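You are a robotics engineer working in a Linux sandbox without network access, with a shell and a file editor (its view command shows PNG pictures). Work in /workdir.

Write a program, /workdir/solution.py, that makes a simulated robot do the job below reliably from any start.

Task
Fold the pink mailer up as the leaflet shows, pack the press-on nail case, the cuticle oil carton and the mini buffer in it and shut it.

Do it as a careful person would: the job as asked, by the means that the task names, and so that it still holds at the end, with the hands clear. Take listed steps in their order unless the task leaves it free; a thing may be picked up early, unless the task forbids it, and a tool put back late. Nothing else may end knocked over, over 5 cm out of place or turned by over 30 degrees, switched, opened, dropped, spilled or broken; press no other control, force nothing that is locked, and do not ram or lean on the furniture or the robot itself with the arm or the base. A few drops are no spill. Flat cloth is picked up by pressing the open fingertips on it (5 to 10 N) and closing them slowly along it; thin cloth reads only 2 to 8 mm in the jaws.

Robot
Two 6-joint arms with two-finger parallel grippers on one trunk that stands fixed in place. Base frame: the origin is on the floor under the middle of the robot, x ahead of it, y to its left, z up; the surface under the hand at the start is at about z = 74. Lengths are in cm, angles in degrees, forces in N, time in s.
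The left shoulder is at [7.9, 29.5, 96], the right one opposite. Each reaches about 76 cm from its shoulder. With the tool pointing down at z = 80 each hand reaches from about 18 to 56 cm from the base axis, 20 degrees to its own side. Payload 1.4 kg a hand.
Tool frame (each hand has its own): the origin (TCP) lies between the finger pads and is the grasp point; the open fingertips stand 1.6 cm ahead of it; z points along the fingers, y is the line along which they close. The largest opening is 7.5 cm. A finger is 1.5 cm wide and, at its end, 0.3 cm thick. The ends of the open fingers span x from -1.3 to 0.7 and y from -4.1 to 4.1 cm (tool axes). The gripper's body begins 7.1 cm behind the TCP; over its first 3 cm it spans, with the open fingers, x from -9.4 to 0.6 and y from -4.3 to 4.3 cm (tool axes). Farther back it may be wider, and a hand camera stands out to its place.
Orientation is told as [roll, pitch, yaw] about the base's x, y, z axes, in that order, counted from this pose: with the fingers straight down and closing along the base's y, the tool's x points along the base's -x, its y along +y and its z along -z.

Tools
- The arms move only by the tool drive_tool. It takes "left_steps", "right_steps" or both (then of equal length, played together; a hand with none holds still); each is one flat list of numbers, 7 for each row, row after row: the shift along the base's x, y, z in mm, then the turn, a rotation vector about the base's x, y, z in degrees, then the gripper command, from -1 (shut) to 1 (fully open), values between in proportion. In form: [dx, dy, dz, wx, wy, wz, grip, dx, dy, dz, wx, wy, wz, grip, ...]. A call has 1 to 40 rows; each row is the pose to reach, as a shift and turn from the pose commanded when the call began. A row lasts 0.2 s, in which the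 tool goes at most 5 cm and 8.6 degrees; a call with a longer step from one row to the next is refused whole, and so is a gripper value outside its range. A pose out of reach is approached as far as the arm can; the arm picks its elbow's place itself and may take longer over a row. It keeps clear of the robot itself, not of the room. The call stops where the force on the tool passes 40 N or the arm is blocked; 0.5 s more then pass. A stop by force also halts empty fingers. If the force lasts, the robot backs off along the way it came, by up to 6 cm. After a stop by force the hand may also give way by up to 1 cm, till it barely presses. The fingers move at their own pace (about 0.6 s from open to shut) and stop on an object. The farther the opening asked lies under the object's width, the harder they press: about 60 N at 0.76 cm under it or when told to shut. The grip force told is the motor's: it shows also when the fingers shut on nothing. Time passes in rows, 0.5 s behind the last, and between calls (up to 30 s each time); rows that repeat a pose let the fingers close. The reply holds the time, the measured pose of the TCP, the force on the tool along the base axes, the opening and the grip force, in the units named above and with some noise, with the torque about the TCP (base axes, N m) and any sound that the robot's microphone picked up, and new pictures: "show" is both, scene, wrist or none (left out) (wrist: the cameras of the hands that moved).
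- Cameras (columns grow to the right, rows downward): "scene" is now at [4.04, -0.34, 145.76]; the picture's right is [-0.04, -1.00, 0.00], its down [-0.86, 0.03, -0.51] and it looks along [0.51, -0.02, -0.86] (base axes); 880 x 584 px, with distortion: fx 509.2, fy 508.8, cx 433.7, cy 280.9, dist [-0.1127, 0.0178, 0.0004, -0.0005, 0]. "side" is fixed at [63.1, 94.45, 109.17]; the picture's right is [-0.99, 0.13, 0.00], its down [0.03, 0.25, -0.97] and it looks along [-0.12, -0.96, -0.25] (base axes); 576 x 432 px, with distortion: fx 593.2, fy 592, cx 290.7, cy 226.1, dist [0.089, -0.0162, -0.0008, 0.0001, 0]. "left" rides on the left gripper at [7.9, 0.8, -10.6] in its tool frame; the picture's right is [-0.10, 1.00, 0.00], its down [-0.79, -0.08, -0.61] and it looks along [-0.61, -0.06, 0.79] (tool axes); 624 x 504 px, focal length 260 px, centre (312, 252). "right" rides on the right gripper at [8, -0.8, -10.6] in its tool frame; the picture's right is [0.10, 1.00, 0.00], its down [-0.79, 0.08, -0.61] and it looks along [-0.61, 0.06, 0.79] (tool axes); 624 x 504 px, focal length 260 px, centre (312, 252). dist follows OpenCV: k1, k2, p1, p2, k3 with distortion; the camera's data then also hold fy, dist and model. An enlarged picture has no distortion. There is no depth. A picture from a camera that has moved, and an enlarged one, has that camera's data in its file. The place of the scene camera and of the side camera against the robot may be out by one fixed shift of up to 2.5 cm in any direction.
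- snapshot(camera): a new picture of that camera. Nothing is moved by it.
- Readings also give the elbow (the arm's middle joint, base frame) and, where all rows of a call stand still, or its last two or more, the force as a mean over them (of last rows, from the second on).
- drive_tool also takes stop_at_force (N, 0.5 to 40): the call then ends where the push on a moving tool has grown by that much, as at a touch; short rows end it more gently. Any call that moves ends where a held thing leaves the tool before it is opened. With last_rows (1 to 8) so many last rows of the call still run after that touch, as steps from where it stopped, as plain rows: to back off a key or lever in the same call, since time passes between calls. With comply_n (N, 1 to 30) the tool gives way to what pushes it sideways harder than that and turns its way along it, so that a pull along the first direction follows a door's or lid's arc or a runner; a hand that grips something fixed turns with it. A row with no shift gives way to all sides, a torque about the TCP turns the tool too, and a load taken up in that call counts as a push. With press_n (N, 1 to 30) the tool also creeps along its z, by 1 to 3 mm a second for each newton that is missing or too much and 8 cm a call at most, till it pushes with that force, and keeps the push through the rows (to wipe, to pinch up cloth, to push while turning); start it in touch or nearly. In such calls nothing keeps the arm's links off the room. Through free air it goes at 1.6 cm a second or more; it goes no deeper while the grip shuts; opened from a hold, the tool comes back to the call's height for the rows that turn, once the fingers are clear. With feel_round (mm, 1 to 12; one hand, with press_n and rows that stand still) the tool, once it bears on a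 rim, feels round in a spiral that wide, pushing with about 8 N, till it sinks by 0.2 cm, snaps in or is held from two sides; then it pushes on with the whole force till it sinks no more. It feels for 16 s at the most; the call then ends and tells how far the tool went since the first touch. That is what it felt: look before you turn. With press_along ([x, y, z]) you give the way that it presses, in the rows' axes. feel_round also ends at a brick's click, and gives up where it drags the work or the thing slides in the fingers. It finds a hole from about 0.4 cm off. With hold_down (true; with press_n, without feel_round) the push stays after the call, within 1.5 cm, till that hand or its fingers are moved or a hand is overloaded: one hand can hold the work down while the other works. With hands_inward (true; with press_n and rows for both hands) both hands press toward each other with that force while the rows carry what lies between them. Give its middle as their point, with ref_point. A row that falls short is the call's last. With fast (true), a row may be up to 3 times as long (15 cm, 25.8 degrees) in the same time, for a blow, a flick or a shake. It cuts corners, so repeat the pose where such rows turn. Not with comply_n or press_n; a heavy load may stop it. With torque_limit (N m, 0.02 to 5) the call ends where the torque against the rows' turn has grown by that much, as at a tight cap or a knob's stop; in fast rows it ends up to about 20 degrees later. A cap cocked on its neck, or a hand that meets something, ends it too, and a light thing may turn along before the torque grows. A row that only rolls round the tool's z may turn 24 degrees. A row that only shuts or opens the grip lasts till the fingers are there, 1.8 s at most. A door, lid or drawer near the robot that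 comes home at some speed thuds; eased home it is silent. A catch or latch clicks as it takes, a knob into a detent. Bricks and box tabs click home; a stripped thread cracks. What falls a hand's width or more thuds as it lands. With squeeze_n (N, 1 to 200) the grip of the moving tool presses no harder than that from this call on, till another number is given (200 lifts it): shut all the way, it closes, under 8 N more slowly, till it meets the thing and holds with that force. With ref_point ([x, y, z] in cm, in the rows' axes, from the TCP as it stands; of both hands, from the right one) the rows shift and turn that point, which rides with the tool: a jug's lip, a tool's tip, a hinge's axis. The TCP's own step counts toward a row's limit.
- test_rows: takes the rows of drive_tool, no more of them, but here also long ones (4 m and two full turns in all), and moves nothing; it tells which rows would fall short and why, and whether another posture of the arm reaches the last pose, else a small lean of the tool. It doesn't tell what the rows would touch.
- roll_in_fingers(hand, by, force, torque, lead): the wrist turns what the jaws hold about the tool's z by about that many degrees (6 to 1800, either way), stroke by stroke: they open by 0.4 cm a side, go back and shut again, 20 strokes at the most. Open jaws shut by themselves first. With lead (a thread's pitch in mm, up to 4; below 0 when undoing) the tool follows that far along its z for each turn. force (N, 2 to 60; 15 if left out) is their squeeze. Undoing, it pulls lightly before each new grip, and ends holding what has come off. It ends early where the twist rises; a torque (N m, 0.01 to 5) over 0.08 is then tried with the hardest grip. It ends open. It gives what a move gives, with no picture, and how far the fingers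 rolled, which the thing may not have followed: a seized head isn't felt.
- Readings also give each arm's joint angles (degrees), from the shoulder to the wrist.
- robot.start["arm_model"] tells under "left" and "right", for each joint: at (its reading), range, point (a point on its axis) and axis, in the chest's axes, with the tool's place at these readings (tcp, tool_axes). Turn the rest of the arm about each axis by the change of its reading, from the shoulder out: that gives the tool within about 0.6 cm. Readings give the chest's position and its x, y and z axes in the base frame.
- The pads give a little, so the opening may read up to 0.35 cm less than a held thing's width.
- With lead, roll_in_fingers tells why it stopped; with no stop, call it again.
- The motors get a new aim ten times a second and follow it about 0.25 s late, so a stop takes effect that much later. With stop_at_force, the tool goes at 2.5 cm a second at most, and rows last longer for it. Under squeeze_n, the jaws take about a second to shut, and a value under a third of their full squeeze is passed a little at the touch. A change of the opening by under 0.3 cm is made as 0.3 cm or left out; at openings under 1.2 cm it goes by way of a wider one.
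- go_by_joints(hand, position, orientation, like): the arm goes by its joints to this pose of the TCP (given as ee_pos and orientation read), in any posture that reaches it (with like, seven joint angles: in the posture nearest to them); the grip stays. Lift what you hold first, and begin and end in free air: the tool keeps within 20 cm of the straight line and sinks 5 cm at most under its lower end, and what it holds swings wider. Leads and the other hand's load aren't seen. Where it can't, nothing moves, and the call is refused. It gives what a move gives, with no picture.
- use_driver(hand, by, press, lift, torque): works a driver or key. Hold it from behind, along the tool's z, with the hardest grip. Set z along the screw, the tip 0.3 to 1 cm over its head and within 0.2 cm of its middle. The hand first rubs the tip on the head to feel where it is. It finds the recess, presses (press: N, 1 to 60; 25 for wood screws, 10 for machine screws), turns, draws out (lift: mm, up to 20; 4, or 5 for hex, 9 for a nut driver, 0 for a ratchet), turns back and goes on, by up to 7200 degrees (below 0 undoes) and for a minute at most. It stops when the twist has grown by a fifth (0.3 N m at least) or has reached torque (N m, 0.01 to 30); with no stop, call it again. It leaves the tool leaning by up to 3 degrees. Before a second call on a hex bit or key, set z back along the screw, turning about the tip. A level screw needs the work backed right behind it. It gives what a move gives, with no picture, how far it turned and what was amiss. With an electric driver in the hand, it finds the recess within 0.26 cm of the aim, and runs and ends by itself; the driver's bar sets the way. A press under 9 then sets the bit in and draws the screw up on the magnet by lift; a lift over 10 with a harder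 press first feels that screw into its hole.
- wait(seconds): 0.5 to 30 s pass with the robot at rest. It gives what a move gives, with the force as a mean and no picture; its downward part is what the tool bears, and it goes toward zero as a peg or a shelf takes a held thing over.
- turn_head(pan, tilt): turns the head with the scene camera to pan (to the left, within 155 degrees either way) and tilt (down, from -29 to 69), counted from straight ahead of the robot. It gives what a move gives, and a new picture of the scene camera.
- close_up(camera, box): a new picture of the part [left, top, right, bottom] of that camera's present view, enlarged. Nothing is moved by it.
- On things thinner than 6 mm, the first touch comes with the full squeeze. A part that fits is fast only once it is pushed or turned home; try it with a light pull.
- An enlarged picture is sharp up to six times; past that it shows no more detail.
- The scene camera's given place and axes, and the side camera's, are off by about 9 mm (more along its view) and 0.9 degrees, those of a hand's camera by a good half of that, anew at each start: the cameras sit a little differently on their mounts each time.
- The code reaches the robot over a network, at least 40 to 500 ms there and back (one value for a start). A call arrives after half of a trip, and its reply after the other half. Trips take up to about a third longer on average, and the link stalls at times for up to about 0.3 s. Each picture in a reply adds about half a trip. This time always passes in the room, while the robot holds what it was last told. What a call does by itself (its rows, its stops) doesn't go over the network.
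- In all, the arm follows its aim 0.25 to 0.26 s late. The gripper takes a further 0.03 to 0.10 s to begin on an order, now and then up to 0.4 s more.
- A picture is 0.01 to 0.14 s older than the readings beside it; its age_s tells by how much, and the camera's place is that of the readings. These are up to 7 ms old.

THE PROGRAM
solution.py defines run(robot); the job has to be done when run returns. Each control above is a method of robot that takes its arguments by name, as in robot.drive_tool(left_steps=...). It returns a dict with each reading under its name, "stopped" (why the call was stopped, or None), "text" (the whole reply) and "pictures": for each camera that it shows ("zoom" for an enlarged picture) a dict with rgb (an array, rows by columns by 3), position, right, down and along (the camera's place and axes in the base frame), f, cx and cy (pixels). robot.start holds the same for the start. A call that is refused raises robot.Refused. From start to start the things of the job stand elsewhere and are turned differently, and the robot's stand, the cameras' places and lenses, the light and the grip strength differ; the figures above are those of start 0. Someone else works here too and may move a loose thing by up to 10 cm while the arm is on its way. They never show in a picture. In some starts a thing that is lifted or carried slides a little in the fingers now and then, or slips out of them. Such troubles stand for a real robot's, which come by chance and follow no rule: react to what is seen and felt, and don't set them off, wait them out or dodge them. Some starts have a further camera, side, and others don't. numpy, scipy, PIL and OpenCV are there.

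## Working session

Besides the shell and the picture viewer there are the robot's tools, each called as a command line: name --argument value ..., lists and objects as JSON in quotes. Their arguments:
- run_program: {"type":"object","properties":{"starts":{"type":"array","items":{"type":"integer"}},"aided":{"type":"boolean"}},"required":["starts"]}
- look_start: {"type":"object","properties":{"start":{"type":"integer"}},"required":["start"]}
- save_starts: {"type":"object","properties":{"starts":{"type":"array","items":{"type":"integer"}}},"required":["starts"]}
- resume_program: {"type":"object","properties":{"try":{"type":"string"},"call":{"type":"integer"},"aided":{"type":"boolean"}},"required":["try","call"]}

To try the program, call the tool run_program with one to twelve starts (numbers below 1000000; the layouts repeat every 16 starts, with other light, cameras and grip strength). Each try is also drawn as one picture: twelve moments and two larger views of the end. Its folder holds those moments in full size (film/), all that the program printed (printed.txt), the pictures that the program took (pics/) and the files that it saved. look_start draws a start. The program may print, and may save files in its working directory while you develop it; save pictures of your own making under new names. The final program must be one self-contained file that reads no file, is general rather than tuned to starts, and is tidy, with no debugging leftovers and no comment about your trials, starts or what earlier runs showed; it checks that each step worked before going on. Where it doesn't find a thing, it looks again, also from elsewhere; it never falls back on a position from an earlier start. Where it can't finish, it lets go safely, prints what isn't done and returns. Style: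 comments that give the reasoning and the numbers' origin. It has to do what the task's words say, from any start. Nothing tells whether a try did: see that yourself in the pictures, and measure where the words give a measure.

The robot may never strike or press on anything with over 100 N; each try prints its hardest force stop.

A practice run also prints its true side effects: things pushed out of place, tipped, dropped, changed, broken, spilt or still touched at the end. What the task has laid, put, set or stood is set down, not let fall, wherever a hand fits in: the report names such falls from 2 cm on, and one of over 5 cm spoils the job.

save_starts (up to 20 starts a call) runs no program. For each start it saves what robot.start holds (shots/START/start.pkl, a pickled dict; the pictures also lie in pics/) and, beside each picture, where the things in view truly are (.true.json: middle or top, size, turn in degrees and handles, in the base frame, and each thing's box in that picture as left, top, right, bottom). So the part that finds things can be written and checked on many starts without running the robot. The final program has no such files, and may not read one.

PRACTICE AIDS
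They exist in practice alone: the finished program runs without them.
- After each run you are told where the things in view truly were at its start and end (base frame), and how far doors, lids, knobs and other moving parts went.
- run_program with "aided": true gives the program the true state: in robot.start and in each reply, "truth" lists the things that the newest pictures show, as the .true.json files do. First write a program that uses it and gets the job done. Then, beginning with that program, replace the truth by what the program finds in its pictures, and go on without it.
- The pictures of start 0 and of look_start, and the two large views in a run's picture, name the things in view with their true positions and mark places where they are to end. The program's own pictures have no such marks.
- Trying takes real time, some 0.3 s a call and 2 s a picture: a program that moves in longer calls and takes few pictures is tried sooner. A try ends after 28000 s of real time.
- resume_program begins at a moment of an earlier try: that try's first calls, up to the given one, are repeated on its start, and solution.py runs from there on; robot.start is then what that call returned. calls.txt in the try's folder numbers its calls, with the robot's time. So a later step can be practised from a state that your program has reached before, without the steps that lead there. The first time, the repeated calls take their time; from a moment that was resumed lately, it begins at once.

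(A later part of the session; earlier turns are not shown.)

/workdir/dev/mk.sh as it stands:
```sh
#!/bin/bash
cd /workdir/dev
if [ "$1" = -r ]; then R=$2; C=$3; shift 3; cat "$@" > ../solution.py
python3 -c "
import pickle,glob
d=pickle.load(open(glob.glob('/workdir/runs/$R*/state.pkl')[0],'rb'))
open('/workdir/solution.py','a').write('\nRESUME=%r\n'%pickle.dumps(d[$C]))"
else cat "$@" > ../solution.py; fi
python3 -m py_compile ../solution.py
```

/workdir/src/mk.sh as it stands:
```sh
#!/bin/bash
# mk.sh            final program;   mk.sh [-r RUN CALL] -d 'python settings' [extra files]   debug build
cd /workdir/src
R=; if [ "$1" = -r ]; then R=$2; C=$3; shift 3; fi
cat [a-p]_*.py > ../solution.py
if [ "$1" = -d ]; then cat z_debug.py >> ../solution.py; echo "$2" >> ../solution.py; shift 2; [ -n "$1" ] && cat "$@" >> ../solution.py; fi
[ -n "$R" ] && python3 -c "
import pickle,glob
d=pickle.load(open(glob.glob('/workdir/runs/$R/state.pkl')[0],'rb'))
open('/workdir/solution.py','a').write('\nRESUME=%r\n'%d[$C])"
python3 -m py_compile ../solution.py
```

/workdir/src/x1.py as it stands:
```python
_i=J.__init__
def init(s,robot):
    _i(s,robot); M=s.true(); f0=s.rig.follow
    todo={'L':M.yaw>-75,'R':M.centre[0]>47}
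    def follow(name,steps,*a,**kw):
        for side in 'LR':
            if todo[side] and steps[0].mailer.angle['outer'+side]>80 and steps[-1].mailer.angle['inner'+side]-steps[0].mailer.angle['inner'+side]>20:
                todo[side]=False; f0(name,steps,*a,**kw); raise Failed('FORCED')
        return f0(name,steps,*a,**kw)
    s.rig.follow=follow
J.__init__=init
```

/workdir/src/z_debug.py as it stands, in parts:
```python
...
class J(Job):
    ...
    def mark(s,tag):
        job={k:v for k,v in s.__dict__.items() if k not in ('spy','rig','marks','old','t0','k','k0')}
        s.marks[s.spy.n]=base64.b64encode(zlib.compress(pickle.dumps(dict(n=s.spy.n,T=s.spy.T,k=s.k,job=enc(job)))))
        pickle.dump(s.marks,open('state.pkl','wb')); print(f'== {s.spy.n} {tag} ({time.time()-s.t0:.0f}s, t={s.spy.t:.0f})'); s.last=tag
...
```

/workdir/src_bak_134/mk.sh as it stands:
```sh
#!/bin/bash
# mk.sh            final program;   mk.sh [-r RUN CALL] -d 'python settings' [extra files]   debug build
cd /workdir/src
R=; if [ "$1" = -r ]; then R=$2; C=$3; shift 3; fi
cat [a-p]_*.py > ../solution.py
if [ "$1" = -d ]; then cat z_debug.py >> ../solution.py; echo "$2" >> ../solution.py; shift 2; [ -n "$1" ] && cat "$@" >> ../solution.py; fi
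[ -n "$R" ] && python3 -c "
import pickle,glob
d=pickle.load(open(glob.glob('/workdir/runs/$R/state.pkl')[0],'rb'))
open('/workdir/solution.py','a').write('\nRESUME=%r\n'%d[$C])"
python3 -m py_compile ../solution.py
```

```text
truly, parts that move: pink mailer front wall turns from 90 (shut) to 0 (open) degrees: 0 at the start, 0 to 0 on the way, 0 at the end; pink mailer left outer wall turns from 90 (shut) to 0 (open) degrees: -0 at the start, -0 to -0 on the way, -0 at the end; pink mailer left front ear turns from 90 (shut) to 0 (open) degrees: -0 at the start, -0 to -0 on the way, -0 at the end; pink mailer back wall turns from 90 (shut) to 0 (open) degrees: -0 at the start, -0 to -0 on the way, -0 at the end; pink mailer left wall top turns from 90 (shut) to 0 (open) degrees: 0 at the start, 0 to 0 on the way, 0 at the end; pink mailer left back ear turns from 90 (shut) to 0 (open) degrees: 0 at the start, 0 to 0 on the way, 0 at the end; pink mailer right front ear turns from 90 (shut) to 0 (open) degrees: -0 at the start, -0 to -0 on the way, -0 at the end; pink mailer right outer wall turns from 90 (shut) to 0 (open) degrees: -0 at the start, -0 to -0 on the way, -0 at the end
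e "solution.py", line 2869, in mark s.marks[s.spy.n]=base64.b64encode(zlib.compress(pickle.dumps(dict(n=s.spy.n,T=s.spy.T,k=s.k,job=enc(job))))) ~~~~~~~~~~~~^^^^^^^^^^^^^^^^^^^^^^^^^^^^^^^^^^^^^^^^^^^^^^ _pickle.PicklingError: Can't pickle <class '<run_path>.J'>: import of module '<run_path>' failed

start 70: the program ran to its end; ended at 0 s after 0 calls; force stops 0; side effects: none; picture: runs/135_start70/film.png
truly, at the start (base frame, cm): pink mailer middle [34.1, -26.3, 74.1], turned -118.0 degrees; press-on nail case middle [66.4, -1.8, 75.2], turned 155.0 degrees; pink mailer inside top [34.5, -26.5, 74.3], turned -118.0 degrees; cuticle oil carton middle [69.5, 4.7, 75.2], turned 155.0 degrees; mini buffer middle [71.9, 9.8, 75.2], turned 155.0 degrees; pink mailer front wall middle [26.2, -22.0, 74.1], turned to 0.0 degrees (shut 90.0, open 0.0); pink mailer left outer wall middle [40.3, -14.8, 74.1], turned to -0.0 degrees (shut 90.0, open 0.0); pink mailer left front ear middle [32.0, -11.4, 74.1], turned to -0.0 degrees (shut 90.0, open 0.0); pink mailer back wall middle [42.1, -30.5, 74.1], turned to -0.0 degrees (shut 90.0, open 0.0); pink mailer right front ear middle [20.6, -32.8, 74.1], turned to -0.0 degrees (shut 90.0, open 0.0); pink mailer left wall top middle [41.9, -11.7, 74.1], turned to 0.0 degrees (shut 90.0, open 0.0); pink mailer right outer wall middle [28.0, -37.7, 74.1], turned to -0.0 degrees (shut 90.0, open 0.0); pink mailer left back ear middle [47.7, -19.8, 74.1], turned to 0.0 degrees (shut 90.0, open 0.0); pink mailer left inner wall middle [43.5, -8.7, 74.1], turned to 0.0 degrees (shut 90.0, open 0.0); pink mailer right back ear middle [36.3, -41.2, 74.1], turned to 0.0 degrees (shut 90.0, open 0.0); pink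 mailer right wall top middle [26.4, -40.8, 74.1], turned to 0.0 degrees (shut 90.0, open 0.0)
truly, at the end (base frame, cm): pink mailer middle [34.1, -26.3, 74.1], turned -118.0 degrees; press-on nail case middle [66.4, -1.8, 75.2], turned 155.0 degrees; pink mailer inside top [34.5, -26.5, 74.3], turned -118.0 degrees; cuticle oil carton middle [69.5, 4.7, 75.2], turned 155.0 degrees; mini buffer middle [71.9, 9.8, 75.2], turned 155.0 degrees; pink mailer front wall middle [26.2, -22.0, 74.1], turned to 0.0 degrees (shut 90.0, open 0.0); pink mailer left outer wall middle [40.3, -14.8, 74.1], turned to -0.0 degrees (shut 90.0, open 0.0); pink mailer left front ear middle [32.0, -11.4, 74.1], turned to -0.0 degrees (shut 90.0, open 0.0); pink mailer back wall middle [42.1, -30.5, 74.1], turned to -0.0 degrees (shut 90.0, open 0.0); pink mailer right front ear middle [20.6, -32.8, 74.1], turned to -0.0 degrees (shut 90.0, open 0.0); pink mailer left wall top middle [41.9, -11.7, 74.1], turned to 0.0 degrees (shut 90.0, open 0.0); pink mailer right outer wall middle [28.0, -37.7, 74.1], turned to -0.0 degrees (shut 90.0, open 0.0); pink mailer left back ear middle [47.7, -19.8, 74.1], turned to 0.0 degrees (shut 90.0, open 0.0); pink mailer left inner wall middle [43.5, -8.7, 74.1], turned to 0.0 degrees (shut 90.0, open 0.0); pink mailer right back ear middle [36.3, -41.2, 74.1], turned to 0.0 degrees (shut 90.0, open 0.0); pink mailer right wall top middle [26.4, -40.8, 74.1], turned to 0.0 degrees (shut 90.0, open 0.0)
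truly, parts that move: pink mailer front wall turns from 90 (shut) to 0 (open) degrees: 0 at the start, 0 to 0 on the way, 0 at the end; pink mailer left outer wall turns from 90 (shut) to 0 (open) degrees: -0 at the start, -0 to -0 on the way, -0 at the end; pink mailer left front ear turns from 90 (shut) to 0 (open) degrees: -0 at the start, -0 to -0 on the way, -0 at the end; pink mailer back wall turns from 90 (shut) to 0 (open) degrees: -0 at the start, -0 to -0 on the way, -0 at the end; pink mailer right front ear turns from 90 (shut) to 0 (open) degrees: -0 at the start, -0 to -0 on the way, -0 at the end; pink mailer left wall top turns from 90 (shut) to 0 (open) degrees: 0 at the start, 0 to 0 on the way, 0 at the end; pink mailer right outer wall turns from 90 (shut) to 0 (open) degrees: -0 at the start, -0 to -0 on the way, -0 at the end; pink mailer left back ear turns from 90 (shut) to 0 (open) degrees: 0 at the start, 0 to 0 on the way, 0 at the end
e "solution.py", line 2869, in mark s.marks[s.spy.n]=base64.b64encode(zlib.compress(pickle.dumps(dict(n=s.spy.n,T=s.spy.T,k=s.k,job=enc(job))))) ~~~~~~~~~~~~^^^^^^^^^^^^^^^^^^^^^^^^^^^^^^^^^^^^^^^^^^^^^^ _pickle.PicklingError: Can't pickle <class '<run_path>.J'>: import of module '<run_path>' failed

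start 71: the program ran to its end; ended at 0 s after 0 calls; force stops 0; side effects: none; picture: runs/135_start71/film.png
truly, at the start (base frame, cm): pink mailer middle [44.8, -22.0, 74.1], turned -64.0 degrees; press-on nail case middle [50.6, 17.5, 75.2], turned -28.0 degrees; pink mailer inside top [45.1, -21.9, 74.3], turned -64.0 degrees; cuticle oil carton middle [47.2, 11.1, 75.2], turned -28.0 degrees; mini buffer middle [44.6, 6.2, 75.2], turned -28.0 degrees; pink mailer left front ear middle [31.5, -15.0, 74.1], turned to -0.0 degrees (shut 90.0, open 0.0); pink mailer left outer wall middle [39.1, -10.3, 74.1], turned to -0.0 degrees (shut 90.0, open 0.0); pink mailer front wall middle [36.6, -25.9, 74.1], turned to 0.0 degrees (shut 90.0, open 0.0); pink mailer left wall top middle [37.6, -7.2, 74.1], turned to 0.0 degrees (shut 90.0, open 0.0); pink mailer left inner wall middle [36.2, -4.1, 74.1], turned to 0.0 degrees (shut 90.0, open 0.0); pink mailer left back ear middle [47.6, -7.3, 74.1], turned to 0.0 degrees (shut 90.0, open 0.0); pink mailer back wall middle [52.9, -18.1, 74.1], turned to -0.0 degrees (shut 90.0, open 0.0); pink mailer right front ear middle [41.9, -36.8, 74.1], turned to -0.0 degrees (shut 90.0, open 0.0); pink mailer right outer wall middle [50.4, -33.8, 74.1], turned to -0.0 degrees (shut 90.0, open 0.0); pink mailer left lid wing middle [56.2, -4.3, 74.1], turned to 0.0 degrees (shut 90.0, open 0.0); pink mailer right wall top middle [51.9, -36.9, 74.1], turned to 0.0 degrees (shut 90.0, open 0.0)
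truly, at the end (base frame, cm): pink mailer middle [44.8, -22.0, 74.1], turned -64.0 degrees; press-on nail case middle [50.6, 17.5, 75.2], turned -28.0 degrees; pink mailer inside top [45.1, -21.9, 74.3], turned -64.0 degrees; cuticle oil carton middle [47.2, 11.1, 75.2], turned -28.0 degrees; mini buffer middle [44.6, 6.2, 75.2], turned -28.0 degrees; pink mailer left front ear middle [31.5, -15.0, 74.1], turned to -0.0 degrees (shut 90.0, open 0.0); pink mailer left outer wall middle [39.1, -10.3, 74.1], turned to -0.0 degrees (shut 90.0, open 0.0); pink mailer front wall middle [36.6, -25.9, 74.1], turned to 0.0 degrees (shut 90.0, open 0.0); pink mailer left wall top middle [37.6, -7.2, 74.1], turned to 0.0 degrees (shut 90.0, open 0.0); pink mailer left inner wall middle [36.2, -4.1, 74.1], turned to 0.0 degrees (shut 90.0, open 0.0); pink mailer left back ear middle [47.6, -7.3, 74.1], turned to 0.0 degrees (shut 90.0, open 0.0); pink mailer back wall middle [52.9, -18.1, 74.1], turned to -0.0 degrees (shut 90.0, open 0.0); pink mailer right front ear middle [41.9, -36.8, 74.1], turned to -0.0 degrees (shut 90.0, open 0.0); pink mailer right outer wall middle [50.4, -33.8, 74.1], turned to -0.0 degrees (shut 90.0, open 0.0); pink mailer left lid wing middle [56.2, -4.3, 74.1], turned to 0.0 degrees (shut 90.0, open 0.0); pink mailer right wall top middle [51.9, -36.9, 74.1], turned to 0.0 degrees (shut 90.0, open 0.0)
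truly, parts that move: pink mailer left front ear turns from 90 (shut) to 0 (open) degrees: -0 at the start, -0 to -0 on the way, -0 at the end; pink mailer left outer wall turns from 90 (shut) to 0 (open) degrees: -0 at the start, -0 to -0 on the way, -0 at the end; pink mailer front wall turns from 90 (shut) to 0 (open) degrees: 0 at the start, 0 to 0 on the way, 0 at the end; pink mailer left wall top turns from 90 (shut) to 0 (open) degrees: 0 at the start, 0 to 0 on the way, 0 at the end; pink mailer left inner wall turns from 90 (shut) to 0 (open) degrees: 0 at the start, 0 to 0 on the way, 0 at the end; pink mailer left back ear turns from 90 (shut) to 0 (open) degrees: 0 at the start, 0 to 0 on the way, 0 at the end; pink mailer back wall turns from 90 (shut) to 0 (open) degrees: -0 at the start, -0 to -0 on the way, -0 at the end; pink mailer right front ear turns from 90 (shut) to 0 (open) degrees: -0 at the start, -0 to -0 on the way, -0 at the end
e "solution.py", line 2869, in mark s.marks[s.spy.n]=base64.b64encode(zlib.compress(pickle.dumps(dict(n=s.spy.n,T=s.spy.T,k=s.k,job=enc(job))))) ~~~~~~~~~~~~^^^^^^^^^^^^^^^^^^^^^^^^^^^^^^^^^^^^^^^^^^^^^^ _pickle.PicklingError: Can't pickle <class '<run_path>.J'>: import of module '<run_path>' failed

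start 72: the program ran to its end; ended at 0 s after 0 calls; force stops 0; side effects: none; picture: runs/135_start72/film.png
truly, at the start (base frame, cm): pink mailer middle [29.9, -25.0, 74.1], turned -107.0 degrees; press-on nail case middle [55.8, 0.0, 75.2], turned 148.0 degrees; pink mailer inside top [30.3, -25.1, 74.3], turned -107.0 degrees; cuticle oil carton middle [59.6, 6.1, 75.2], turned 148.0 degrees; mini buffer middle [62.6, 10.8, 75.2], turned 148.0 degrees; pink mailer left outer wall middle [33.7, -12.6, 74.1], turned to -0.0 degrees (shut 90.0, open 0.0); pink mailer left front ear middle [24.9, -10.8, 74.1], turned to -0.0 degrees (shut 90.0, open 0.0); pink mailer front wall middle [21.3, -22.4, 74.1], turned to 0.0 degrees (shut 90.0, open 0.0); pink mailer left wall top middle [34.7, -9.2, 74.1], turned to 0.0 degrees (shut 90.0, open 0.0); pink mailer left back ear middle [42.0, -16.0, 74.1], turned to 0.0 degrees (shut 90.0, open 0.0); pink mailer back wall middle [38.6, -27.7, 74.1], turned to -0.0 degrees (shut 90.0, open 0.0); pink mailer left inner wall middle [35.7, -6.0, 74.1], turned to 0.0 degrees (shut 90.0, open 0.0); pink mailer right front ear middle [17.9, -34.0, 74.1], turned to -0.0 degrees (shut 90.0, open 0.0); pink mailer right outer wall middle [26.2, -37.5, 74.1], turned to -0.0 degrees (shut 90.0, open 0.0); pink mailer right back ear middle [34.9, -39.2, 74.1], turned to 0.0 degrees (shut 90.0, open 0.0); pink mailer left lid wing middle [50.4, -19.7, 74.1], turned to 0.0 degrees (shut 90.0, open 0.0)
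truly, at the end (base frame, cm): pink mailer middle [29.9, -25.0, 74.1], turned -107.0 degrees; press-on nail case middle [55.8, 0.0, 75.2], turned 148.0 degrees; pink mailer inside top [30.3, -25.1, 74.3], turned -107.0 degrees; cuticle oil carton middle [59.6, 6.1, 75.2], turned 148.0 degrees; mini buffer middle [62.6, 10.8, 75.2], turned 148.0 degrees; pink mailer left outer wall middle [33.7, -12.6, 74.1], turned to -0.0 degrees (shut 90.0, open 0.0); pink mailer left front ear middle [24.9, -10.8, 74.1], turned to -0.0 degrees (shut 90.0, open 0.0); pink mailer front wall middle [21.3, -22.4, 74.1], turned to 0.0 degrees (shut 90.0, open 0.0); pink mailer left wall top middle [34.7, -9.2, 74.1], turned to 0.0 degrees (shut 90.0, open 0.0); pink mailer left back ear middle [42.0, -16.0, 74.1], turned to 0.0 degrees (shut 90.0, open 0.0); pink mailer back wall middle [38.6, -27.7, 74.1], turned to -0.0 degrees (shut 90.0, open 0.0); pink mailer left inner wall middle [35.7, -6.0, 74.1], turned to 0.0 degrees (shut 90.0, open 0.0); pink mailer right front ear middle [17.9, -34.0, 74.1], turned to -0.0 degrees (shut 90.0, open 0.0); pink mailer right outer wall middle [26.2, -37.5, 74.1], turned to -0.0 degrees (shut 90.0, open 0.0); pink mailer right back ear middle [34.9, -39.2, 74.1], turned to 0.0 degrees (shut 90.0, open 0.0); pink mailer left lid wing middle [50.4, -19.7, 74.1], turned to 0.0 degrees (shut 90.0, open 0.0)
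truly, parts that move: pink mailer left outer wall turns from 90 (shut) to 0 (open) degrees: -0 at the start, -0 to -0 on the way, -0 at the end; pink mailer left front ear turns from 90 (shut) to 0 (open) degrees: -0 at the start, -0 to -0 on the way, -0 at the end; pink mailer front wall turns from 90 (shut) to 0 (open) degrees: 0 at the start, 0 to 0 on the way, 0 at the end; pink mailer left wall top turns from 90 (shut) to 0 (open) degrees: 0 at the start, 0 to 0 on the way, 0 at the end; pink mailer left back ear turns from 90 (shut) to 0 (open) degrees: 0 at the start, 0 to 0 on the way, 0 at the end; pink mailer back wall turns from 90 (shut) to 0 (open) degrees: -0 at the start, -0 to -0 on the way, -0 at the end; pink mailer left inner wall turns from 90 (shut) to 0 (open) degrees: 0 at the start, 0 to 0 on the way, 0 at the end; pink mailer right front ear turns from 90 (shut) to 0 (open) degrees: -0 at the start, -0 to -0 on the way, -0 at the end
e "solution.py", line 2869, in mark s.marks[s.spy.n]=base64.b64encode(zlib.compress(pickle.dumps(dict(n=s.spy.n,T=s.spy.T,k=s.k,job=enc(job))))) ~~~~~~~~~~~~^^^^^^^^^^^^^^^^^^^^^^^^^^^^^^^^^^^^^^^^^^^^^^ _pickle.PicklingError: Can't pickle <class '<run_path>.J'>: import of module '<run_path>' failed

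start 73: the program ran to its end; ended at 0 s after 0 calls; force stops 0; side effects: none; picture: runs/135_start73/film.png
truly, at the start (base frame, cm): pink mailer middle [48.3, -21.2, 74.1], turned -88.0 degrees; press-on nail case middle [44.1, 24.9, 75.2], turned 4.0 degrees; pink mailer inside top [48.7, -21.2, 74.3], turned -88.0 degrees; cuticle oil carton middle [44.6, 17.7, 75.2], turned 4.0 degrees; mini buffer middle [45.0, 12.1, 75.2], turned 4.0 degrees; pink mailer left front ear middle [39.0, -9.4, 74.1], turned to -0.0 degrees (shut 90.0, open 0.0); pink mailer front wall middle [39.2, -21.5, 74.1], turned to 0.0 degrees (shut 90.0, open 0.0); pink mailer left outer wall middle [47.9, -8.2, 74.1], turned to -0.0 degrees (shut 90.0, open 0.0); pink mailer left wall top middle [47.7, -4.8, 74.1], turned to 0.0 degrees (shut 90.0, open 0.0); pink mailer left inner wall middle [47.6, -1.3, 74.1], turned to 0.0 degrees (shut 90.0, open 0.0); pink mailer right front ear middle [39.7, -33.6, 74.1], turned to -0.0 degrees (shut 90.0, open 0.0); pink mailer left back ear middle [56.8, -8.9, 74.1], turned to 0.0 degrees (shut 90.0, open 0.0); pink mailer back wall middle [57.3, -21.0, 74.1], turned to -0.0 degrees (shut 90.0, open 0.0); pink mailer right outer wall middle [48.6, -34.2, 74.1], turned to -0.0 degrees (shut 90.0, open 0.0); pink mailer right wall top middle [48.8, -37.7, 74.1], turned to 0.0 degrees (shut 90.0, open 0.0); cream order tray middle [44.5, 18.9, 74.6], turned 4.0 degrees
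truly, at the end (base frame, cm): pink mailer middle [48.3, -21.2, 74.1], turned -88.0 degrees; press-on nail case middle [44.1, 24.9, 75.2], turned 4.0 degrees; pink mailer inside top [48.7, -21.2, 74.3], turned -88.0 degrees; cuticle oil carton middle [44.6, 17.7, 75.2], turned 4.0 degrees; mini buffer middle [45.0, 12.1, 75.2], turned 4.0 degrees; pink mailer left front ear middle [39.0, -9.4, 74.1], turned to -0.0 degrees (shut 90.0, open 0.0); pink mailer front wall middle [39.2, -21.5, 74.1], turned to 0.0 degrees (shut 90.0, open 0.0); pink mailer left outer wall middle [47.9, -8.2, 74.1], turned to -0.0 degrees (shut 90.0, open 0.0); pink mailer left wall top middle [47.7, -4.8, 74.1], turned to 0.0 degrees (shut 90.0, open 0.0); pink mailer left inner wall middle [47.6, -1.3, 74.1], turned to 0.0 degrees (shut 90.0, open 0.0); pink mailer right front ear middle [39.7, -33.6, 74.1], turned to -0.0 degrees (shut 90.0, open 0.0); pink mailer left back ear middle [56.8, -8.9, 74.1], turned to 0.0 degrees (shut 90.0, open 0.0); pink mailer back wall middle [57.3, -21.0, 74.1], turned to -0.0 degrees (shut 90.0, open 0.0); pink mailer right outer wall middle [48.6, -34.2, 74.1], turned to -0.0 degrees (shut 90.0, open 0.0); pink mailer right wall top middle [48.8, -37.7, 74.1], turned to 0.0 degrees (shut 90.0, open 0.0); cream order tray middle [44.5, 18.9, 74.6], turned 4.0 degrees
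truly, parts that move: pink mailer left front ear turns from 90 (shut) to 0 (open) degrees: -0 at the start, -0 to -0 on the way, -0 at the end; pink mailer front wall turns from 90 (shut) to 0 (open) degrees: 0 at the start, 0 to 0 on the way, 0 at the end; pink mailer left outer wall turns from 90 (shut) to 0 (open) degrees: -0 at the start, -0 to -0 on the way, -0 at the end; pink mailer left wall top turns from 90 (shut) to 0 (open) degrees: 0 at the start, 0 to 0 on the way, 0 at the end; pink mailer left inner wall turns from 90 (shut) to 0 (open) degrees: 0 at the start, 0 to 0 on the way, 0 at the end; pink mailer right front ear turns from 90 (shut) to 0 (open) degrees: -0 at the start, -0 to -0 on the way, -0 at the end; pink mailer left back ear turns from 90 (shut) to 0 (open) degrees: 0 at the start, 0 to 0 on the way, 0 at the end; pink mailer back wall turns from 90 (shut) to 0 (open) degrees: -0 at the start, -0 to -0 on the way, -0 at the end
e "solution.py", line 2869, in mark s.marks[s.spy.n]=base64.b64encode(zlib.compress(pickle.dumps(dict(n=s.spy.n,T=s.spy.T,k=s.k,job=enc(job))))) ~~~~~~~~~~~~^^^^^^^^^^^^^^^^^^^^^^^^^^^^^^^^^^^^^^^^^^^^^^ _pickle.PicklingError: Can't pickle <class '<run_path>.J'>: import of module '<run_path>' failed

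start 74: the program ran to its end; ended at 0 s after 0 calls; force stops 0; side effects: none; picture: runs/135_start74/film.png
truly, at the start (base frame, cm): pink mailer middle [25.9, -19.2, 74.1], turned -151.0 degrees; press-on nail case middle [57.7, 4.3, 75.2], turned -153.0 degrees; pink mailer inside top [26.1, -19.5, 74.3], turned -151.0 degrees; cuticle oil carton middle [54.5, 10.7, 75.2], turned -153.0 degrees; mini buffer middle [52.0, 15.7, 75.2], turned -153.0 degrees; pink mailer left outer wall middle [37.2, -12.8, 74.1], turned to -0.0 degrees (shut 90.0, open 0.0); pink mailer left back ear middle [40.8, -21.0, 74.1], turned to 0.0 degrees (shut 90.0, open 0.0); pink mailer left wall top middle [40.3, -11.1, 74.1], turned to 0.0 degrees (shut 90.0, open 0.0); pink mailer back wall middle [30.3, -27.1, 74.1], turned to -0.0 degrees (shut 90.0, open 0.0); pink mailer left inner wall middle [43.2, -9.4, 74.1], turned to 0.0 degrees (shut 90.0, open 0.0); pink mailer left front ear middle [32.1, -5.5, 74.1], turned to -0.0 degrees (shut 90.0, open 0.0); pink mailer left lid wing middle [44.3, -29.5, 74.1], turned to 0.0 degrees (shut 90.0, open 0.0); pink mailer front wall middle [21.5, -11.3, 74.1], turned to 0.0 degrees (shut 90.0, open 0.0); pink mailer lid middle [34.7, -34.8, 74.1], turned to -0.0 degrees (shut 90.0, open 0.0); pink mailer right back ear middle [19.7, -32.9, 74.1], turned to 0.0 degrees (shut 90.0, open 0.0); pink mailer right outer wall middle [14.5, -25.5, 74.1], turned to -0.0 degrees (shut 90.0, open 0.0)
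truly, at the end (base frame, cm): pink mailer middle [25.9, -19.2, 74.1], turned -151.0 degrees; press-on nail case middle [57.7, 4.3, 75.2], turned -153.0 degrees; pink mailer inside top [26.1, -19.5, 74.3], turned -151.0 degrees; cuticle oil carton middle [54.5, 10.7, 75.2], turned -153.0 degrees; mini buffer middle [52.0, 15.7, 75.2], turned -153.0 degrees; pink mailer left outer wall middle [37.2, -12.8, 74.1], turned to -0.0 degrees (shut 90.0, open 0.0); pink mailer left back ear middle [40.8, -21.0, 74.1], turned to 0.0 degrees (shut 90.0, open 0.0); pink mailer left wall top middle [40.3, -11.1, 74.1], turned to 0.0 degrees (shut 90.0, open 0.0); pink mailer back wall middle [30.3, -27.1, 74.1], turned to -0.0 degrees (shut 90.0, open 0.0); pink mailer left inner wall middle [43.2, -9.4, 74.1], turned to 0.0 degrees (shut 90.0, open 0.0); pink mailer left front ear middle [32.1, -5.5, 74.1], turned to -0.0 degrees (shut 90.0, open 0.0); pink mailer left lid wing middle [44.3, -29.5, 74.1], turned to 0.0 degrees (shut 90.0, open 0.0); pink mailer front wall middle [21.5, -11.3, 74.1], turned to 0.0 degrees (shut 90.0, open 0.0); pink mailer lid middle [34.7, -34.8, 74.1], turned to -0.0 degrees (shut 90.0, open 0.0); pink mailer right back ear middle [19.7, -32.9, 74.1], turned to 0.0 degrees (shut 90.0, open 0.0); pink mailer right outer wall middle [14.5, -25.5, 74.1], turned to -0.0 degrees (shut 90.0, open 0.0)
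truly, parts that move: pink mailer left outer wall turns from 90 (shut) to 0 (open) degrees: -0 at the start, -0 to -0 on the way, -0 at the end; pink mailer left back ear turns from 90 (shut) to 0 (open) degrees: 0 at the start, 0 to 0 on the way, 0 at the end; pink mailer left wall top turns from 90 (shut) to 0 (open) degrees: 0 at the start, 0 to 0 on the way, 0 at the end; pink mailer back wall turns from 90 (shut) to 0 (open) degrees: -0 at the start, -0 to -0 on the way, -0 at the end; pink mailer left inner wall turns from 90 (shut) to 0 (open) degrees: 0 at the start, 0 to 0 on the way, 0 at the end; pink mailer left front ear turns from 90 (shut) to 0 (open) degrees: -0 at the start, -0 to -0 on the way, -0 at the end; pink mailer left lid wing turns from 90 (shut) to 0 (open) degrees: 0 at the start, 0 to 0 on the way, 0 at the end; pink mailer front wall turns from 90 (shut) to 0 (open) degrees: 0 at the start, 0 to 0 on the way, 0 at the end
e "solution.py", line 2869, in mark s.marks[s.spy.n]=base64.b64encode(zlib.compress(pickle.dumps(dict(n=s.spy.n,T=s.spy.T,k=s.k,job=enc(job))))) ~~~~~~~~~~~~^^^^^^^^^^^^^^^^^^^^^^^^^^^^^^^^^^^^^^^^^^^^^^ _pickle.PicklingError: Can't pickle <class '<run_path>.J'>: import of module '<run_path>' failed

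start 75: the program ran to its end; ended at 0 s after 0 calls; force stops 0; side effects: none; picture: runs/135_start75/film.png
truly, at the start (base frame, cm): pink mailer middle [28.8, -9.6, 74.1], turned -161.0 degrees; press-on nail case middle [64.1, 13.7, 75.2], turned -20.0 degrees; pink mailer inside top [28.9, -10.0, 74.3], turned -161.0 degrees; cuticle oil carton middle [61.6, 6.9, 75.2], turned -20.0 degrees; mini buffer middle [59.6, 1.7, 75.2], turned -20.0 degrees; pink mailer back wall middle [31.7, -18.2, 74.1], turned to -0.0 degrees (shut 90.0, open 0.0); pink mailer front wall middle [25.9, -1.1, 74.1], turned to 0.0 degrees (shut 90.0, open 0.0); pink mailer left outer wall middle [41.1, -5.5, 74.1], turned to -0.0 degrees (shut 90.0, open 0.0); pink mailer left back ear middle [43.1, -14.2, 74.1], turned to 0.0 degrees (shut 90.0, open 0.0); pink mailer left front ear middle [37.4, 2.7, 74.1], turned to -0.0 degrees (shut 90.0, open 0.0); pink mailer right outer wall middle [16.5, -13.8, 74.1], turned to -0.0 degrees (shut 90.0, open 0.0); pink mailer right back ear middle [20.1, -21.9, 74.1], turned to 0.0 degrees (shut 90.0, open 0.0); pink mailer lid middle [34.5, -26.6, 74.1], turned to -0.0 degrees (shut 90.0, open 0.0); pink mailer left wall top middle [44.4, -4.4, 74.1], turned to 0.0 degrees (shut 90.0, open 0.0); pink mailer right front ear middle [14.5, -5.0, 74.1], turned to -0.0 degrees (shut 90.0, open 0.0); pink mailer right wall top middle [13.2, -14.9, 74.1], turned to 0.0 degrees (shut 90.0, open 0.0)
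truly, at the end (base frame, cm): pink mailer middle [28.8, -9.6, 74.1], turned -161.0 degrees; press-on nail case middle [64.1, 13.7, 75.2], turned -20.0 degrees; pink mailer inside top [28.9, -10.0, 74.3], turned -161.0 degrees; cuticle oil carton middle [61.6, 6.9, 75.2], turned -20.0 degrees; mini buffer middle [59.6, 1.7, 75.2], turned -20.0 degrees; pink mailer back wall middle [31.7, -18.2, 74.1], turned to -0.0 degrees (shut 90.0, open 0.0); pink mailer front wall middle [25.9, -1.1, 74.1], turned to 0.0 degrees (shut 90.0, open 0.0); pink mailer left outer wall middle [41.1, -5.5, 74.1], turned to -0.0 degrees (shut 90.0, open 0.0); pink mailer left back ear middle [43.1, -14.2, 74.1], turned to 0.0 degrees (shut 90.0, open 0.0); pink mailer left front ear middle [37.4, 2.7, 74.1], turned to -0.0 degrees (shut 90.0, open 0.0); pink mailer right outer wall middle [16.5, -13.8, 74.1], turned to -0.0 degrees (shut 90.0, open 0.0); pink mailer right back ear middle [20.1, -21.9, 74.1], turned to 0.0 degrees (shut 90.0, open 0.0); pink mailer lid middle [34.5, -26.6, 74.1], turned to -0.0 degrees (shut 90.0, open 0.0); pink mailer left wall top middle [44.4, -4.4, 74.1], turned to 0.0 degrees (shut 90.0, open 0.0); pink mailer right front ear middle [14.5, -5.0, 74.1], turned to -0.0 degrees (shut 90.0, open 0.0); pink mailer right wall top middle [13.2, -14.9, 74.1], turned to 0.0 degrees (shut 90.0, open 0.0)
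truly, parts that move: pink mailer back wall turns from 90 (shut) to 0 (open) degrees: -0 at the start, -0 to -0 on the way, -0 at the end; pink mailer front wall turns from 90 (shut) to 0 (open) degrees: 0 at the start, 0 to 0 on the way, 0 at the end; pink mailer left outer wall turns from 90 (shut) to 0 (open) degrees: -0 at the start, -0 to -0 on the way, -0 at the end; pink mailer left back ear turns from 90 (shut) to 0 (open) degrees: 0 at the start, 0 to 0 on the way, 0 at the end; pink mailer left front ear turns from 90 (shut) to 0 (open) degrees: -0 at the start, -0 to -0 on the way, -0 at the end; pink mailer right outer wall turns from 90 (shut) to 0 (open) degrees: -0 at the start, -0 to -0 on the way, -0 at the end; pink mailer right back ear turns from 90 (shut) to 0 (open) degrees: 0 at the start, 0 to 0 on the way, 0 at the end; pink mailer lid turns from 90 (shut) to 0 (open) degrees: -0 at the start, -0 to -0 on the way, -0 at the end
e "solution.py", line 2869, in mark s.marks[s.spy.n]=base64.b64encode(zlib.compress(pickle.dumps(dict(n=s.spy.n,T=s.spy.T,k=s.k,job=enc(job))))) ~~~~~~~~~~~~^^^^^^^^^^^^^^^^^^^^^^^^^^^^^^^^^^^^^^^^^^^^^^ _pickle.PicklingError: Can't pickle <class '<run_path>.J'>: import of module '<run_path>' failed

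start 76: the program ran to its end; ended at 0 s after 0 calls; force stops 0; side effects: none; picture: runs/135_start76/film.png
truly, at the start (base frame, cm): pink mailer middle [37.9, -7.5, 74.1], turned -111.0 degrees; press-on nail case middle [72.3, 16.5, 75.2], turned -54.0 degrees; pink mailer inside top [38.2, -7.6, 74.3], turned -111.0 degrees; cuticle oil carton middle [66.5, 12.3, 75.2], turned -54.0 degrees; mini buffer middle [61.9, 9.1, 75.2], turned -54.0 degrees; pink mailer right front ear middle [25.2, -15.5, 74.1], turned to -0.0 degrees (shut 90.0, open 0.0); pink mailer front wall middle [29.5, -4.2, 74.1], turned to 0.0 degrees (shut 90.0, open 0.0); pink mailer right outer wall middle [33.2, -19.6, 74.1], turned to -0.0 degrees (shut 90.0, open 0.0); pink mailer right wall top middle [31.9, -22.8, 74.1], turned to 0.0 degrees (shut 90.0, open 0.0); pink mailer right inner wall middle [30.7, -26.0, 74.1], turned to 0.0 degrees (shut 90.0, open 0.0); pink mailer right back ear middle [41.8, -22.0, 74.1], turned to 0.0 degrees (shut 90.0, open 0.0); pink mailer back wall middle [46.3, -10.8, 74.1], turned to -0.0 degrees (shut 90.0, open 0.0); pink mailer left front ear middle [33.9, 7.1, 74.1], turned to -0.0 degrees (shut 90.0, open 0.0); pink mailer left outer wall middle [42.6, 4.6, 74.1], turned to -0.0 degrees (shut 90.0, open 0.0); pink mailer left back ear middle [50.6, 0.6, 74.1], turned to 0.0 degrees (shut 90.0, open 0.0); pink mailer right lid wing middle [50.7, -24.3, 74.1], turned to 0.0 degrees (shut 90.0, open 0.0)
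truly, at the end (base frame, cm): pink mailer middle [37.9, -7.5, 74.1], turned -111.0 degrees; press-on nail case middle [72.3, 16.5, 75.2], turned -54.0 degrees; pink mailer inside top [38.2, -7.6, 74.3], turned -111.0 degrees; cuticle oil carton middle [66.5, 12.3, 75.2], turned -54.0 degrees; mini buffer middle [61.9, 9.1, 75.2], turned -54.0 degrees; pink mailer right front ear middle [25.2, -15.5, 74.1], turned to -0.0 degrees (shut 90.0, open 0.0); pink mailer front wall middle [29.5, -4.2, 74.1], turned to 0.0 degrees (shut 90.0, open 0.0); pink mailer right outer wall middle [33.2, -19.6, 74.1], turned to -0.0 degrees (shut 90.0, open 0.0); pink mailer right wall top middle [31.9, -22.8, 74.1], turned to 0.0 degrees (shut 90.0, open 0.0); pink mailer right inner wall middle [30.7, -26.0, 74.1], turned to 0.0 degrees (shut 90.0, open 0.0); pink mailer right back ear middle [41.8, -22.0, 74.1], turned to 0.0 degrees (shut 90.0, open 0.0); pink mailer back wall middle [46.3, -10.8, 74.1], turned to -0.0 degrees (shut 90.0, open 0.0); pink mailer left front ear middle [33.9, 7.1, 74.1], turned to -0.0 degrees (shut 90.0, open 0.0); pink mailer left outer wall middle [42.6, 4.6, 74.1], turned to -0.0 degrees (shut 90.0, open 0.0); pink mailer left back ear middle [50.6, 0.6, 74.1], turned to 0.0 degrees (shut 90.0, open 0.0); pink mailer right lid wing middle [50.7, -24.3, 74.1], turned to 0.0 degrees (shut 90.0, open 0.0)
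truly, parts that move: pink mailer right front ear turns from 90 (shut) to 0 (open) degrees: -0 at the start, -0 to -0 on the way, -0 at the end; pink mailer front wall turns from 90 (shut) to 0 (open) degrees: 0 at the start, 0 to 0 on the way, 0 at the end; pink mailer right outer wall turns from 90 (shut) to 0 (open) degrees: -0 at the start, -0 to -0 on the way, -0 at the end; pink mailer right wall top turns from 90 (shut) to 0 (open) degrees: 0 at the start, 0 to 0 on the way, 0 at the end; pink mailer right inner wall turns from 90 (shut) to 0 (open) degrees: 0 at the start, 0 to 0 on the way, 0 at the end; pink mailer right back ear turns from 90 (shut) to 0 (open) degrees: 0 at the start, 0 to 0 on the way, 0 at the end; pink mailer back wall turns from 90 (shut) to 0 (open) degrees: -0 at the start, -0 to -0 on the way, -0 at the end; pink mailer left front ear turns from 90 (shut) to 0 (open) degrees: -0 at the start, -0 to -0 on the way, -0 at the end
e "solution.py", line 2869, in mark s.marks[s.spy.n]=base64.b64encode(zlib.compress(pickle.dumps(dict(n=s.spy.n,T=s.spy.T,k=s.k,job=enc(job))))) ~~~~~~~~~~~~^^^^^^^^^^^^^^^^^^^^^^^^^^^^^^^^^^^^^^^^^^^^^^ _pickle.PicklingError: Can't pickle <class '<run_path>.J'>: import of module '<run_path>' failed

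start 77: the program ran to its end; ended at 0 s after 0 calls; force stops 0; side effects: none; picture: runs/135_start77/film.png
truly, at the start (base frame, cm): pink mailer middle [34.6, -12.1, 74.1], turned -148.0 degrees; press-on nail case middle [62.6, 8.4, 75.2], turned -180.0 degrees; pink mailer inside top [34.9, -12.4, 74.3], turned -148.0 degrees; cuticle oil carton middle [62.6, 15.6, 75.2], turned -180.0 degrees; mini buffer middle [62.6, 21.2, 75.2], turned -180.0 degrees; pink mailer back wall middle [39.5, -19.8, 74.1], turned to -0.0 degrees (shut 90.0, open 0.0); pink mailer right back ear middle [29.2, -26.1, 74.1], turned to 0.0 degrees (shut 90.0, open 0.0); pink mailer right outer wall middle [23.6, -19.0, 74.1], turned to -0.0 degrees (shut 90.0, open 0.0); pink mailer lid middle [44.2, -27.3, 74.1], turned to -0.0 degrees (shut 90.0, open 0.0); pink mailer left front ear middle [40.1, 1.9, 74.1], turned to -0.0 degrees (shut 90.0, open 0.0); pink mailer front wall middle [29.8, -4.5, 74.1], turned to 0.0 degrees (shut 90.0, open 0.0); pink mailer left back ear middle [49.7, -13.2, 74.1], turned to 0.0 degrees (shut 90.0, open 0.0); pink mailer left outer wall middle [45.6, -5.2, 74.1], turned to -0.0 degrees (shut 90.0, open 0.0); pink mailer right wall top middle [20.7, -20.9, 74.1], turned to 0.0 degrees (shut 90.0, open 0.0); pink mailer right lid wing middle [34.9, -33.2, 74.1], turned to 0.0 degrees (shut 90.0, open 0.0); pink mailer right front ear middle [19.6, -11.0, 74.1], turned to -0.0 degrees (shut 90.0, open 0.0)
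truly, at the end (base frame, cm): pink mailer middle [34.6, -12.1, 74.1], turned -148.0 degrees; press-on nail case middle [62.6, 8.4, 75.2], turned -180.0 degrees; pink mailer inside top [34.9, -12.4, 74.3], turned -148.0 degrees; cuticle oil carton middle [62.6, 15.6, 75.2], turned -180.0 degrees; mini buffer middle [62.6, 21.2, 75.2], turned -180.0 degrees; pink mailer back wall middle [39.5, -19.8, 74.1], turned to -0.0 degrees (shut 90.0, open 0.0); pink mailer right back ear middle [29.2, -26.1, 74.1], turned to 0.0 degrees (shut 90.0, open 0.0); pink mailer right outer wall middle [23.6, -19.0, 74.1], turned to -0.0 degrees (shut 90.0, open 0.0); pink mailer lid middle [44.2, -27.3, 74.1], turned to -0.0 degrees (shut 90.0, open 0.0); pink mailer left front ear middle [40.1, 1.9, 74.1], turned to -0.0 degrees (shut 90.0, open 0.0); pink mailer front wall middle [29.8, -4.5, 74.1], turned to 0.0 degrees (shut 90.0, open 0.0); pink mailer left back ear middle [49.7, -13.2, 74.1], turned to 0.0 degrees (shut 90.0, open 0.0); pink mailer left outer wall middle [45.6, -5.2, 74.1], turned to -0.0 degrees (shut 90.0, open 0.0); pink mailer right wall top middle [20.7, -20.9, 74.1], turned to 0.0 degrees (shut 90.0, open 0.0); pink mailer right lid wing middle [34.9, -33.2, 74.1], turned to 0.0 degrees (shut 90.0, open 0.0); pink mailer right front ear middle [19.6, -11.0, 74.1], turned to -0.0 degrees (shut 90.0, open 0.0)
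truly, parts that move: pink mailer back wall turns from 90 (shut) to 0 (open) degrees: -0 at the start, -0 to -0 on the way, -0 at the end; pink mailer right back ear turns from 90 (shut) to 0 (open) degrees: 0 at the start, 0 to 0 on the way, 0 at the end; pink mailer right outer wall turns from 90 (shut) to 0 (open) degrees: -0 at the start, -0 to -0 on the way, -0 at the end; pink mailer lid turns from 90 (shut) to 0 (open) degrees: -0 at the start, -0 to -0 on the way, -0 at the end; pink mailer left front ear turns from 90 (shut) to 0 (open) degrees: -0 at the start, -0 to -0 on the way, -0 at the end; pink mailer front wall turns from 90 (shut) to 0 (open) degrees: 0 at the start, 0 to 0 on the way, 0 at the end; pink mailer left back ear turns from 90 (shut) to 0 (open) degrees: 0 at the start, 0 to 0 on the way, 0 at the end; pink mailer left outer wall turns from 90 (shut) to 0 (open) degrees: -0 at the start, -0 to -0 on the way, -0 at the end
e "solution.py", line 2869, in mark s.marks[s.spy.n]=base64.b64encode(zlib.compress(pickle.dumps(dict(n=s.spy.n,T=s.spy.T,k=s.k,job=enc(job))))) ~~~~~~~~~~~~^^^^^^^^^^^^^^^^^^^^^^^^^^^^^^^^^^^^^^^^^^^^^^ _pickle.PicklingError: Can't pickle <class '<run_path>.J'>: import of module '<run_path>' failed

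start 79: the program ran to its end; ended at 0 s after 0 calls; force stops 0; side effects: none; picture: runs/135_start79/film.png
truly, at the start (base frame, cm): pink mailer middle [35.7, -16.5, 74.1], turned -160.0 degrees; press-on nail case middle [58.7, 7.8, 75.2], turned -130.0 degrees; pink mailer inside top [35.8, -16.9, 74.3], turned -160.0 degrees; cuticle oil carton middle [53.2, 12.4, 75.2], turned -130.0 degrees; mini buffer middle [48.9, 16.0, 75.2], turned -130.0 degrees; pink mailer right front ear middle [21.2, -12.3, 74.1], turned to -0.0 degrees (shut 90.0, open 0.0); cream order tray middle [54.1, 11.7, 74.6], turned -130.0 degrees; pink mailer front wall middle [32.6, -8.0, 74.1], turned to 0.0 degrees (shut 90.0, open 0.0); pink mailer right outer wall middle [23.5, -21.0, 74.1], turned to -0.0 degrees (shut 90.0, open 0.0); pink mailer right wall top middle [20.2, -22.2, 74.1], turned to 0.0 degrees (shut 90.0, open 0.0); pink mailer left front ear middle [44.0, -3.9, 74.1], turned to -0.0 degrees (shut 90.0, open 0.0); pink mailer right inner wall middle [17.0, -23.4, 74.1], turned to 0.0 degrees (shut 90.0, open 0.0); pink mailer right back ear middle [27.4, -29.0, 74.1], turned to 0.0 degrees (shut 90.0, open 0.0); pink mailer back wall middle [38.8, -25.0, 74.1], turned to -0.0 degrees (shut 90.0, open 0.0); pink mailer left outer wall middle [47.9, -12.0, 74.1], turned to -0.0 degrees (shut 90.0, open 0.0); pink mailer left wall top middle [51.2, -10.8, 74.1], turned to 0.0 degrees (shut 90.0, open 0.0)
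truly, at the end (base frame, cm): pink mailer middle [35.7, -16.5, 74.1], turned -160.0 degrees; press-on nail case middle [58.7, 7.8, 75.2], turned -130.0 degrees; pink mailer inside top [35.8, -16.9, 74.3], turned -160.0 degrees; cuticle oil carton middle [53.2, 12.4, 75.2], turned -130.0 degrees; mini buffer middle [48.9, 16.0, 75.2], turned -130.0 degrees; pink mailer right front ear middle [21.2, -12.3, 74.1], turned to -0.0 degrees (shut 90.0, open 0.0); cream order tray middle [54.1, 11.7, 74.6], turned -130.0 degrees; pink mailer front wall middle [32.6, -8.0, 74.1], turned to 0.0 degrees (shut 90.0, open 0.0); pink mailer right outer wall middle [23.5, -21.0, 74.1], turned to -0.0 degrees (shut 90.0, open 0.0); pink mailer right wall top middle [20.2, -22.2, 74.1], turned to 0.0 degrees (shut 90.0, open 0.0); pink mailer left front ear middle [44.0, -3.9, 74.1], turned to -0.0 degrees (shut 90.0, open 0.0); pink mailer right inner wall middle [17.0, -23.4, 74.1], turned to 0.0 degrees (shut 90.0, open 0.0); pink mailer right back ear middle [27.4, -29.0, 74.1], turned to 0.0 degrees (shut 90.0, open 0.0); pink mailer back wall middle [38.8, -25.0, 74.1], turned to -0.0 degrees (shut 90.0, open 0.0); pink mailer left outer wall middle [47.9, -12.0, 74.1], turned to -0.0 degrees (shut 90.0, open 0.0); pink mailer left wall top middle [51.2, -10.8, 74.1], turned to 0.0 degrees (shut 90.0, open 0.0)
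truly, parts that move: pink mailer right front ear turns from 90 (shut) to 0 (open) degrees: -0 at the start, -0 to -0 on the way, -0 at the end; pink mailer front wall turns from 90 (shut) to 0 (open) degrees: 0 at the start, 0 to 0 on the way, 0 at the end; pink mailer right outer wall turns from 90 (shut) to 0 (open) degrees: -0 at the start, -0 to -0 on the way, -0 at the end; pink mailer right wall top turns from 90 (shut) to 0 (open) degrees: 0 at the start, 0 to 0 on the way, 0 at the end; pink mailer left front ear turns from 90 (shut) to 0 (open) degrees: -0 at the start, -0 to -0 on the way, -0 at the end; pink mailer right inner wall turns from 90 (shut) to 0 (open) degrees: 0 at the start, 0 to 0 on the way, 0 at the end; pink mailer right back ear turns from 90 (shut) to 0 (open) degrees: 0 at the start, 0 to 0 on the way, 0 at the end; pink mailer back wall turns from 90 (shut) to 0 (open) degrees: -0 at the start, -0 to -0 on the way, -0 at the end
e "solution.py", line 2869, in mark s.marks[s.spy.n]=base64.b64encode(zlib.compress(pickle.dumps(dict(n=s.spy.n,T=s.spy.T,k=s.k,job=enc(job))))) ~~~~~~~~~~~~^^^^^^^^^^^^^^^^^^^^^^^^^^^^^^^^^^^^^^^^^^^^^^ _pickle.PicklingError: Can't pickle <class '<run_path>.J'>: import of module '<run_path>' failed
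```

```bash
cd /workdir/src; sed -i "s/('spy','rig','marks'/('tidying','spy','rig','marks'/" z_debug.py; rm -rf ../runs/135_*/pics; ./mk.sh -d 'TRIES=6; MAX_TIME=60' x1.py; python3 -m pyflakes ../solution.py 2>&1 | head -5
```

```text
python3.13: No module named pyflakes
```

run_program --starts '[75]' --aided true

```text
start 75: the program ran to its end; ended at 215 s after 79 calls; force stops 0; side effects: nail mailer back is still touched; picture: runs/136_start75/film.png
truly, at the start (base frame, cm): pink mailer middle [28.8, -9.6, 74.1], turned -161.0 degrees; press-on nail case middle [64.1, 13.7, 75.2], turned -20.0 degrees; pink mailer inside top [28.9, -10.0, 74.3], turned -161.0 degrees; cuticle oil carton middle [61.6, 6.9, 75.2], turned -20.0 degrees; mini buffer middle [59.6, 1.7, 75.2], turned -20.0 degrees; pink mailer back wall middle [31.7, -18.2, 74.1], turned to -0.0 degrees (shut 90.0, open 0.0); pink mailer front wall middle [25.9, -1.1, 74.1], turned to 0.0 degrees (shut 90.0, open 0.0); pink mailer left outer wall middle [41.1, -5.5, 74.1], turned to -0.0 degrees (shut 90.0, open 0.0); pink mailer left back ear middle [43.1, -14.2, 74.1], turned to 0.0 degrees (shut 90.0, open 0.0); pink mailer left front ear middle [37.4, 2.7, 74.1], turned to -0.0 degrees (shut 90.0, open 0.0); pink mailer right outer wall middle [16.5, -13.8, 74.1], turned to -0.0 degrees (shut 90.0, open 0.0); pink mailer right back ear middle [20.1, -21.9, 74.1], turned to 0.0 degrees (shut 90.0, open 0.0); pink mailer lid middle [34.5, -26.6, 74.1], turned to -0.0 degrees (shut 90.0, open 0.0); pink mailer left wall top middle [44.4, -4.4, 74.1], turned to 0.0 degrees (shut 90.0, open 0.0); pink mailer right front ear middle [14.5, -5.0, 74.1], turned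 to -0.0 degrees (shut 90.0, open 0.0); pink mailer right wall top middle [13.2, -14.9, 74.1], turned to 0.0 degrees (shut 90.0, open 0.0)
truly, at the end (base frame, cm): pink mailer middle [32.8, -7.6, 74.2], turned -132.0 degrees; press-on nail case middle [68.1, 15.2, 75.2], turned -31.0 degrees; pink mailer inside top [33.1, -7.8, 74.3], turned -132.0 degrees; cuticle oil carton middle [64.4, 9.1, 75.2], turned -31.0 degrees; mini buffer middle [61.5, 4.3, 75.2], turned -31.0 degrees; pink mailer back wall middle [39.5, -13.7, 74.1], turned to -0.0 degrees (shut 90.0, open 0.0); pink mailer left back ear middle [47.6, -4.6, 74.2], turned to 0.2 degrees (shut 90.0, open 0.0); pink mailer right lid wing middle [40.2, -26.2, 76.5], turned to 88.2 degrees (shut 90.0, open 0.0); pink mailer lid middle [46.1, -19.7, 74.1], turned to 0.0 degrees (shut 90.0, open 0.0); pink mailer left lid wing middle [53.6, -11.6, 74.2], turned to 0.1 degrees (shut 90.0, open 0.0); pink mailer left outer wall middle [41.6, 2.0, 74.2], turned to 0.0 degrees (shut 90.0, open 0.0); pink mailer right back ear middle [31.2, -22.5, 74.2], turned to 0.2 degrees (shut 90.0, open 0.0); pink mailer left wall top middle [44.0, 4.6, 74.2], turned to -0.0 degrees (shut 90.0, open 0.0); pink mailer tuck flap middle [52.4, -25.4, 74.2], turned to 0.0 degrees (shut 90.0, open 0.0); pink mailer left inner wall middle [46.3, 7.2, 74.2], turned to -0.0 degrees (shut 90.0, open 0.0); pink mailer front wall middle [26.2, -1.5, 74.2], turned to 0.0 degrees (shut 90.0, open 0.0)
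truly, parts that move: pink mailer back wall turns from 90 (shut) to 0 (open) degrees: -0 at the start, -0 to -0 on the way, -0 at the end; pink mailer front wall turns from 90 (shut) to 0 (open) degrees: 0 at the start, 0 to 0 on the way, 0 at the end; pink mailer left outer wall turns from 90 (shut) to 0 (open) degrees: -0 at the start, -0 to -0 on the way, 0 at the end; pink mailer left back ear turns from 90 (shut) to 0 (open) degrees: 0 at the start, 0 to 0.2 on the way, 0.2 at the end; pink mailer left front ear turns from 90 (shut) to 0 (open) degrees: -0 at the start, -0 to -0 on the way, 0 at the end; pink mailer right outer wall turns from 90 (shut) to 0 (open) degrees: -0 at the start, -0 to 0.1 on the way, 0.1 at the end; pink mailer right back ear turns from 90 (shut) to 0 (open) degrees: 0 at the start, 0 to 0.2 on the way, 0.2 at the end; pink mailer lid turns from 90 (shut) to 0 (open) degrees: -0 at the start, -0 to 4.4 on the way, 0 at the end
== 79 bend the wings (283s, t=214)
```

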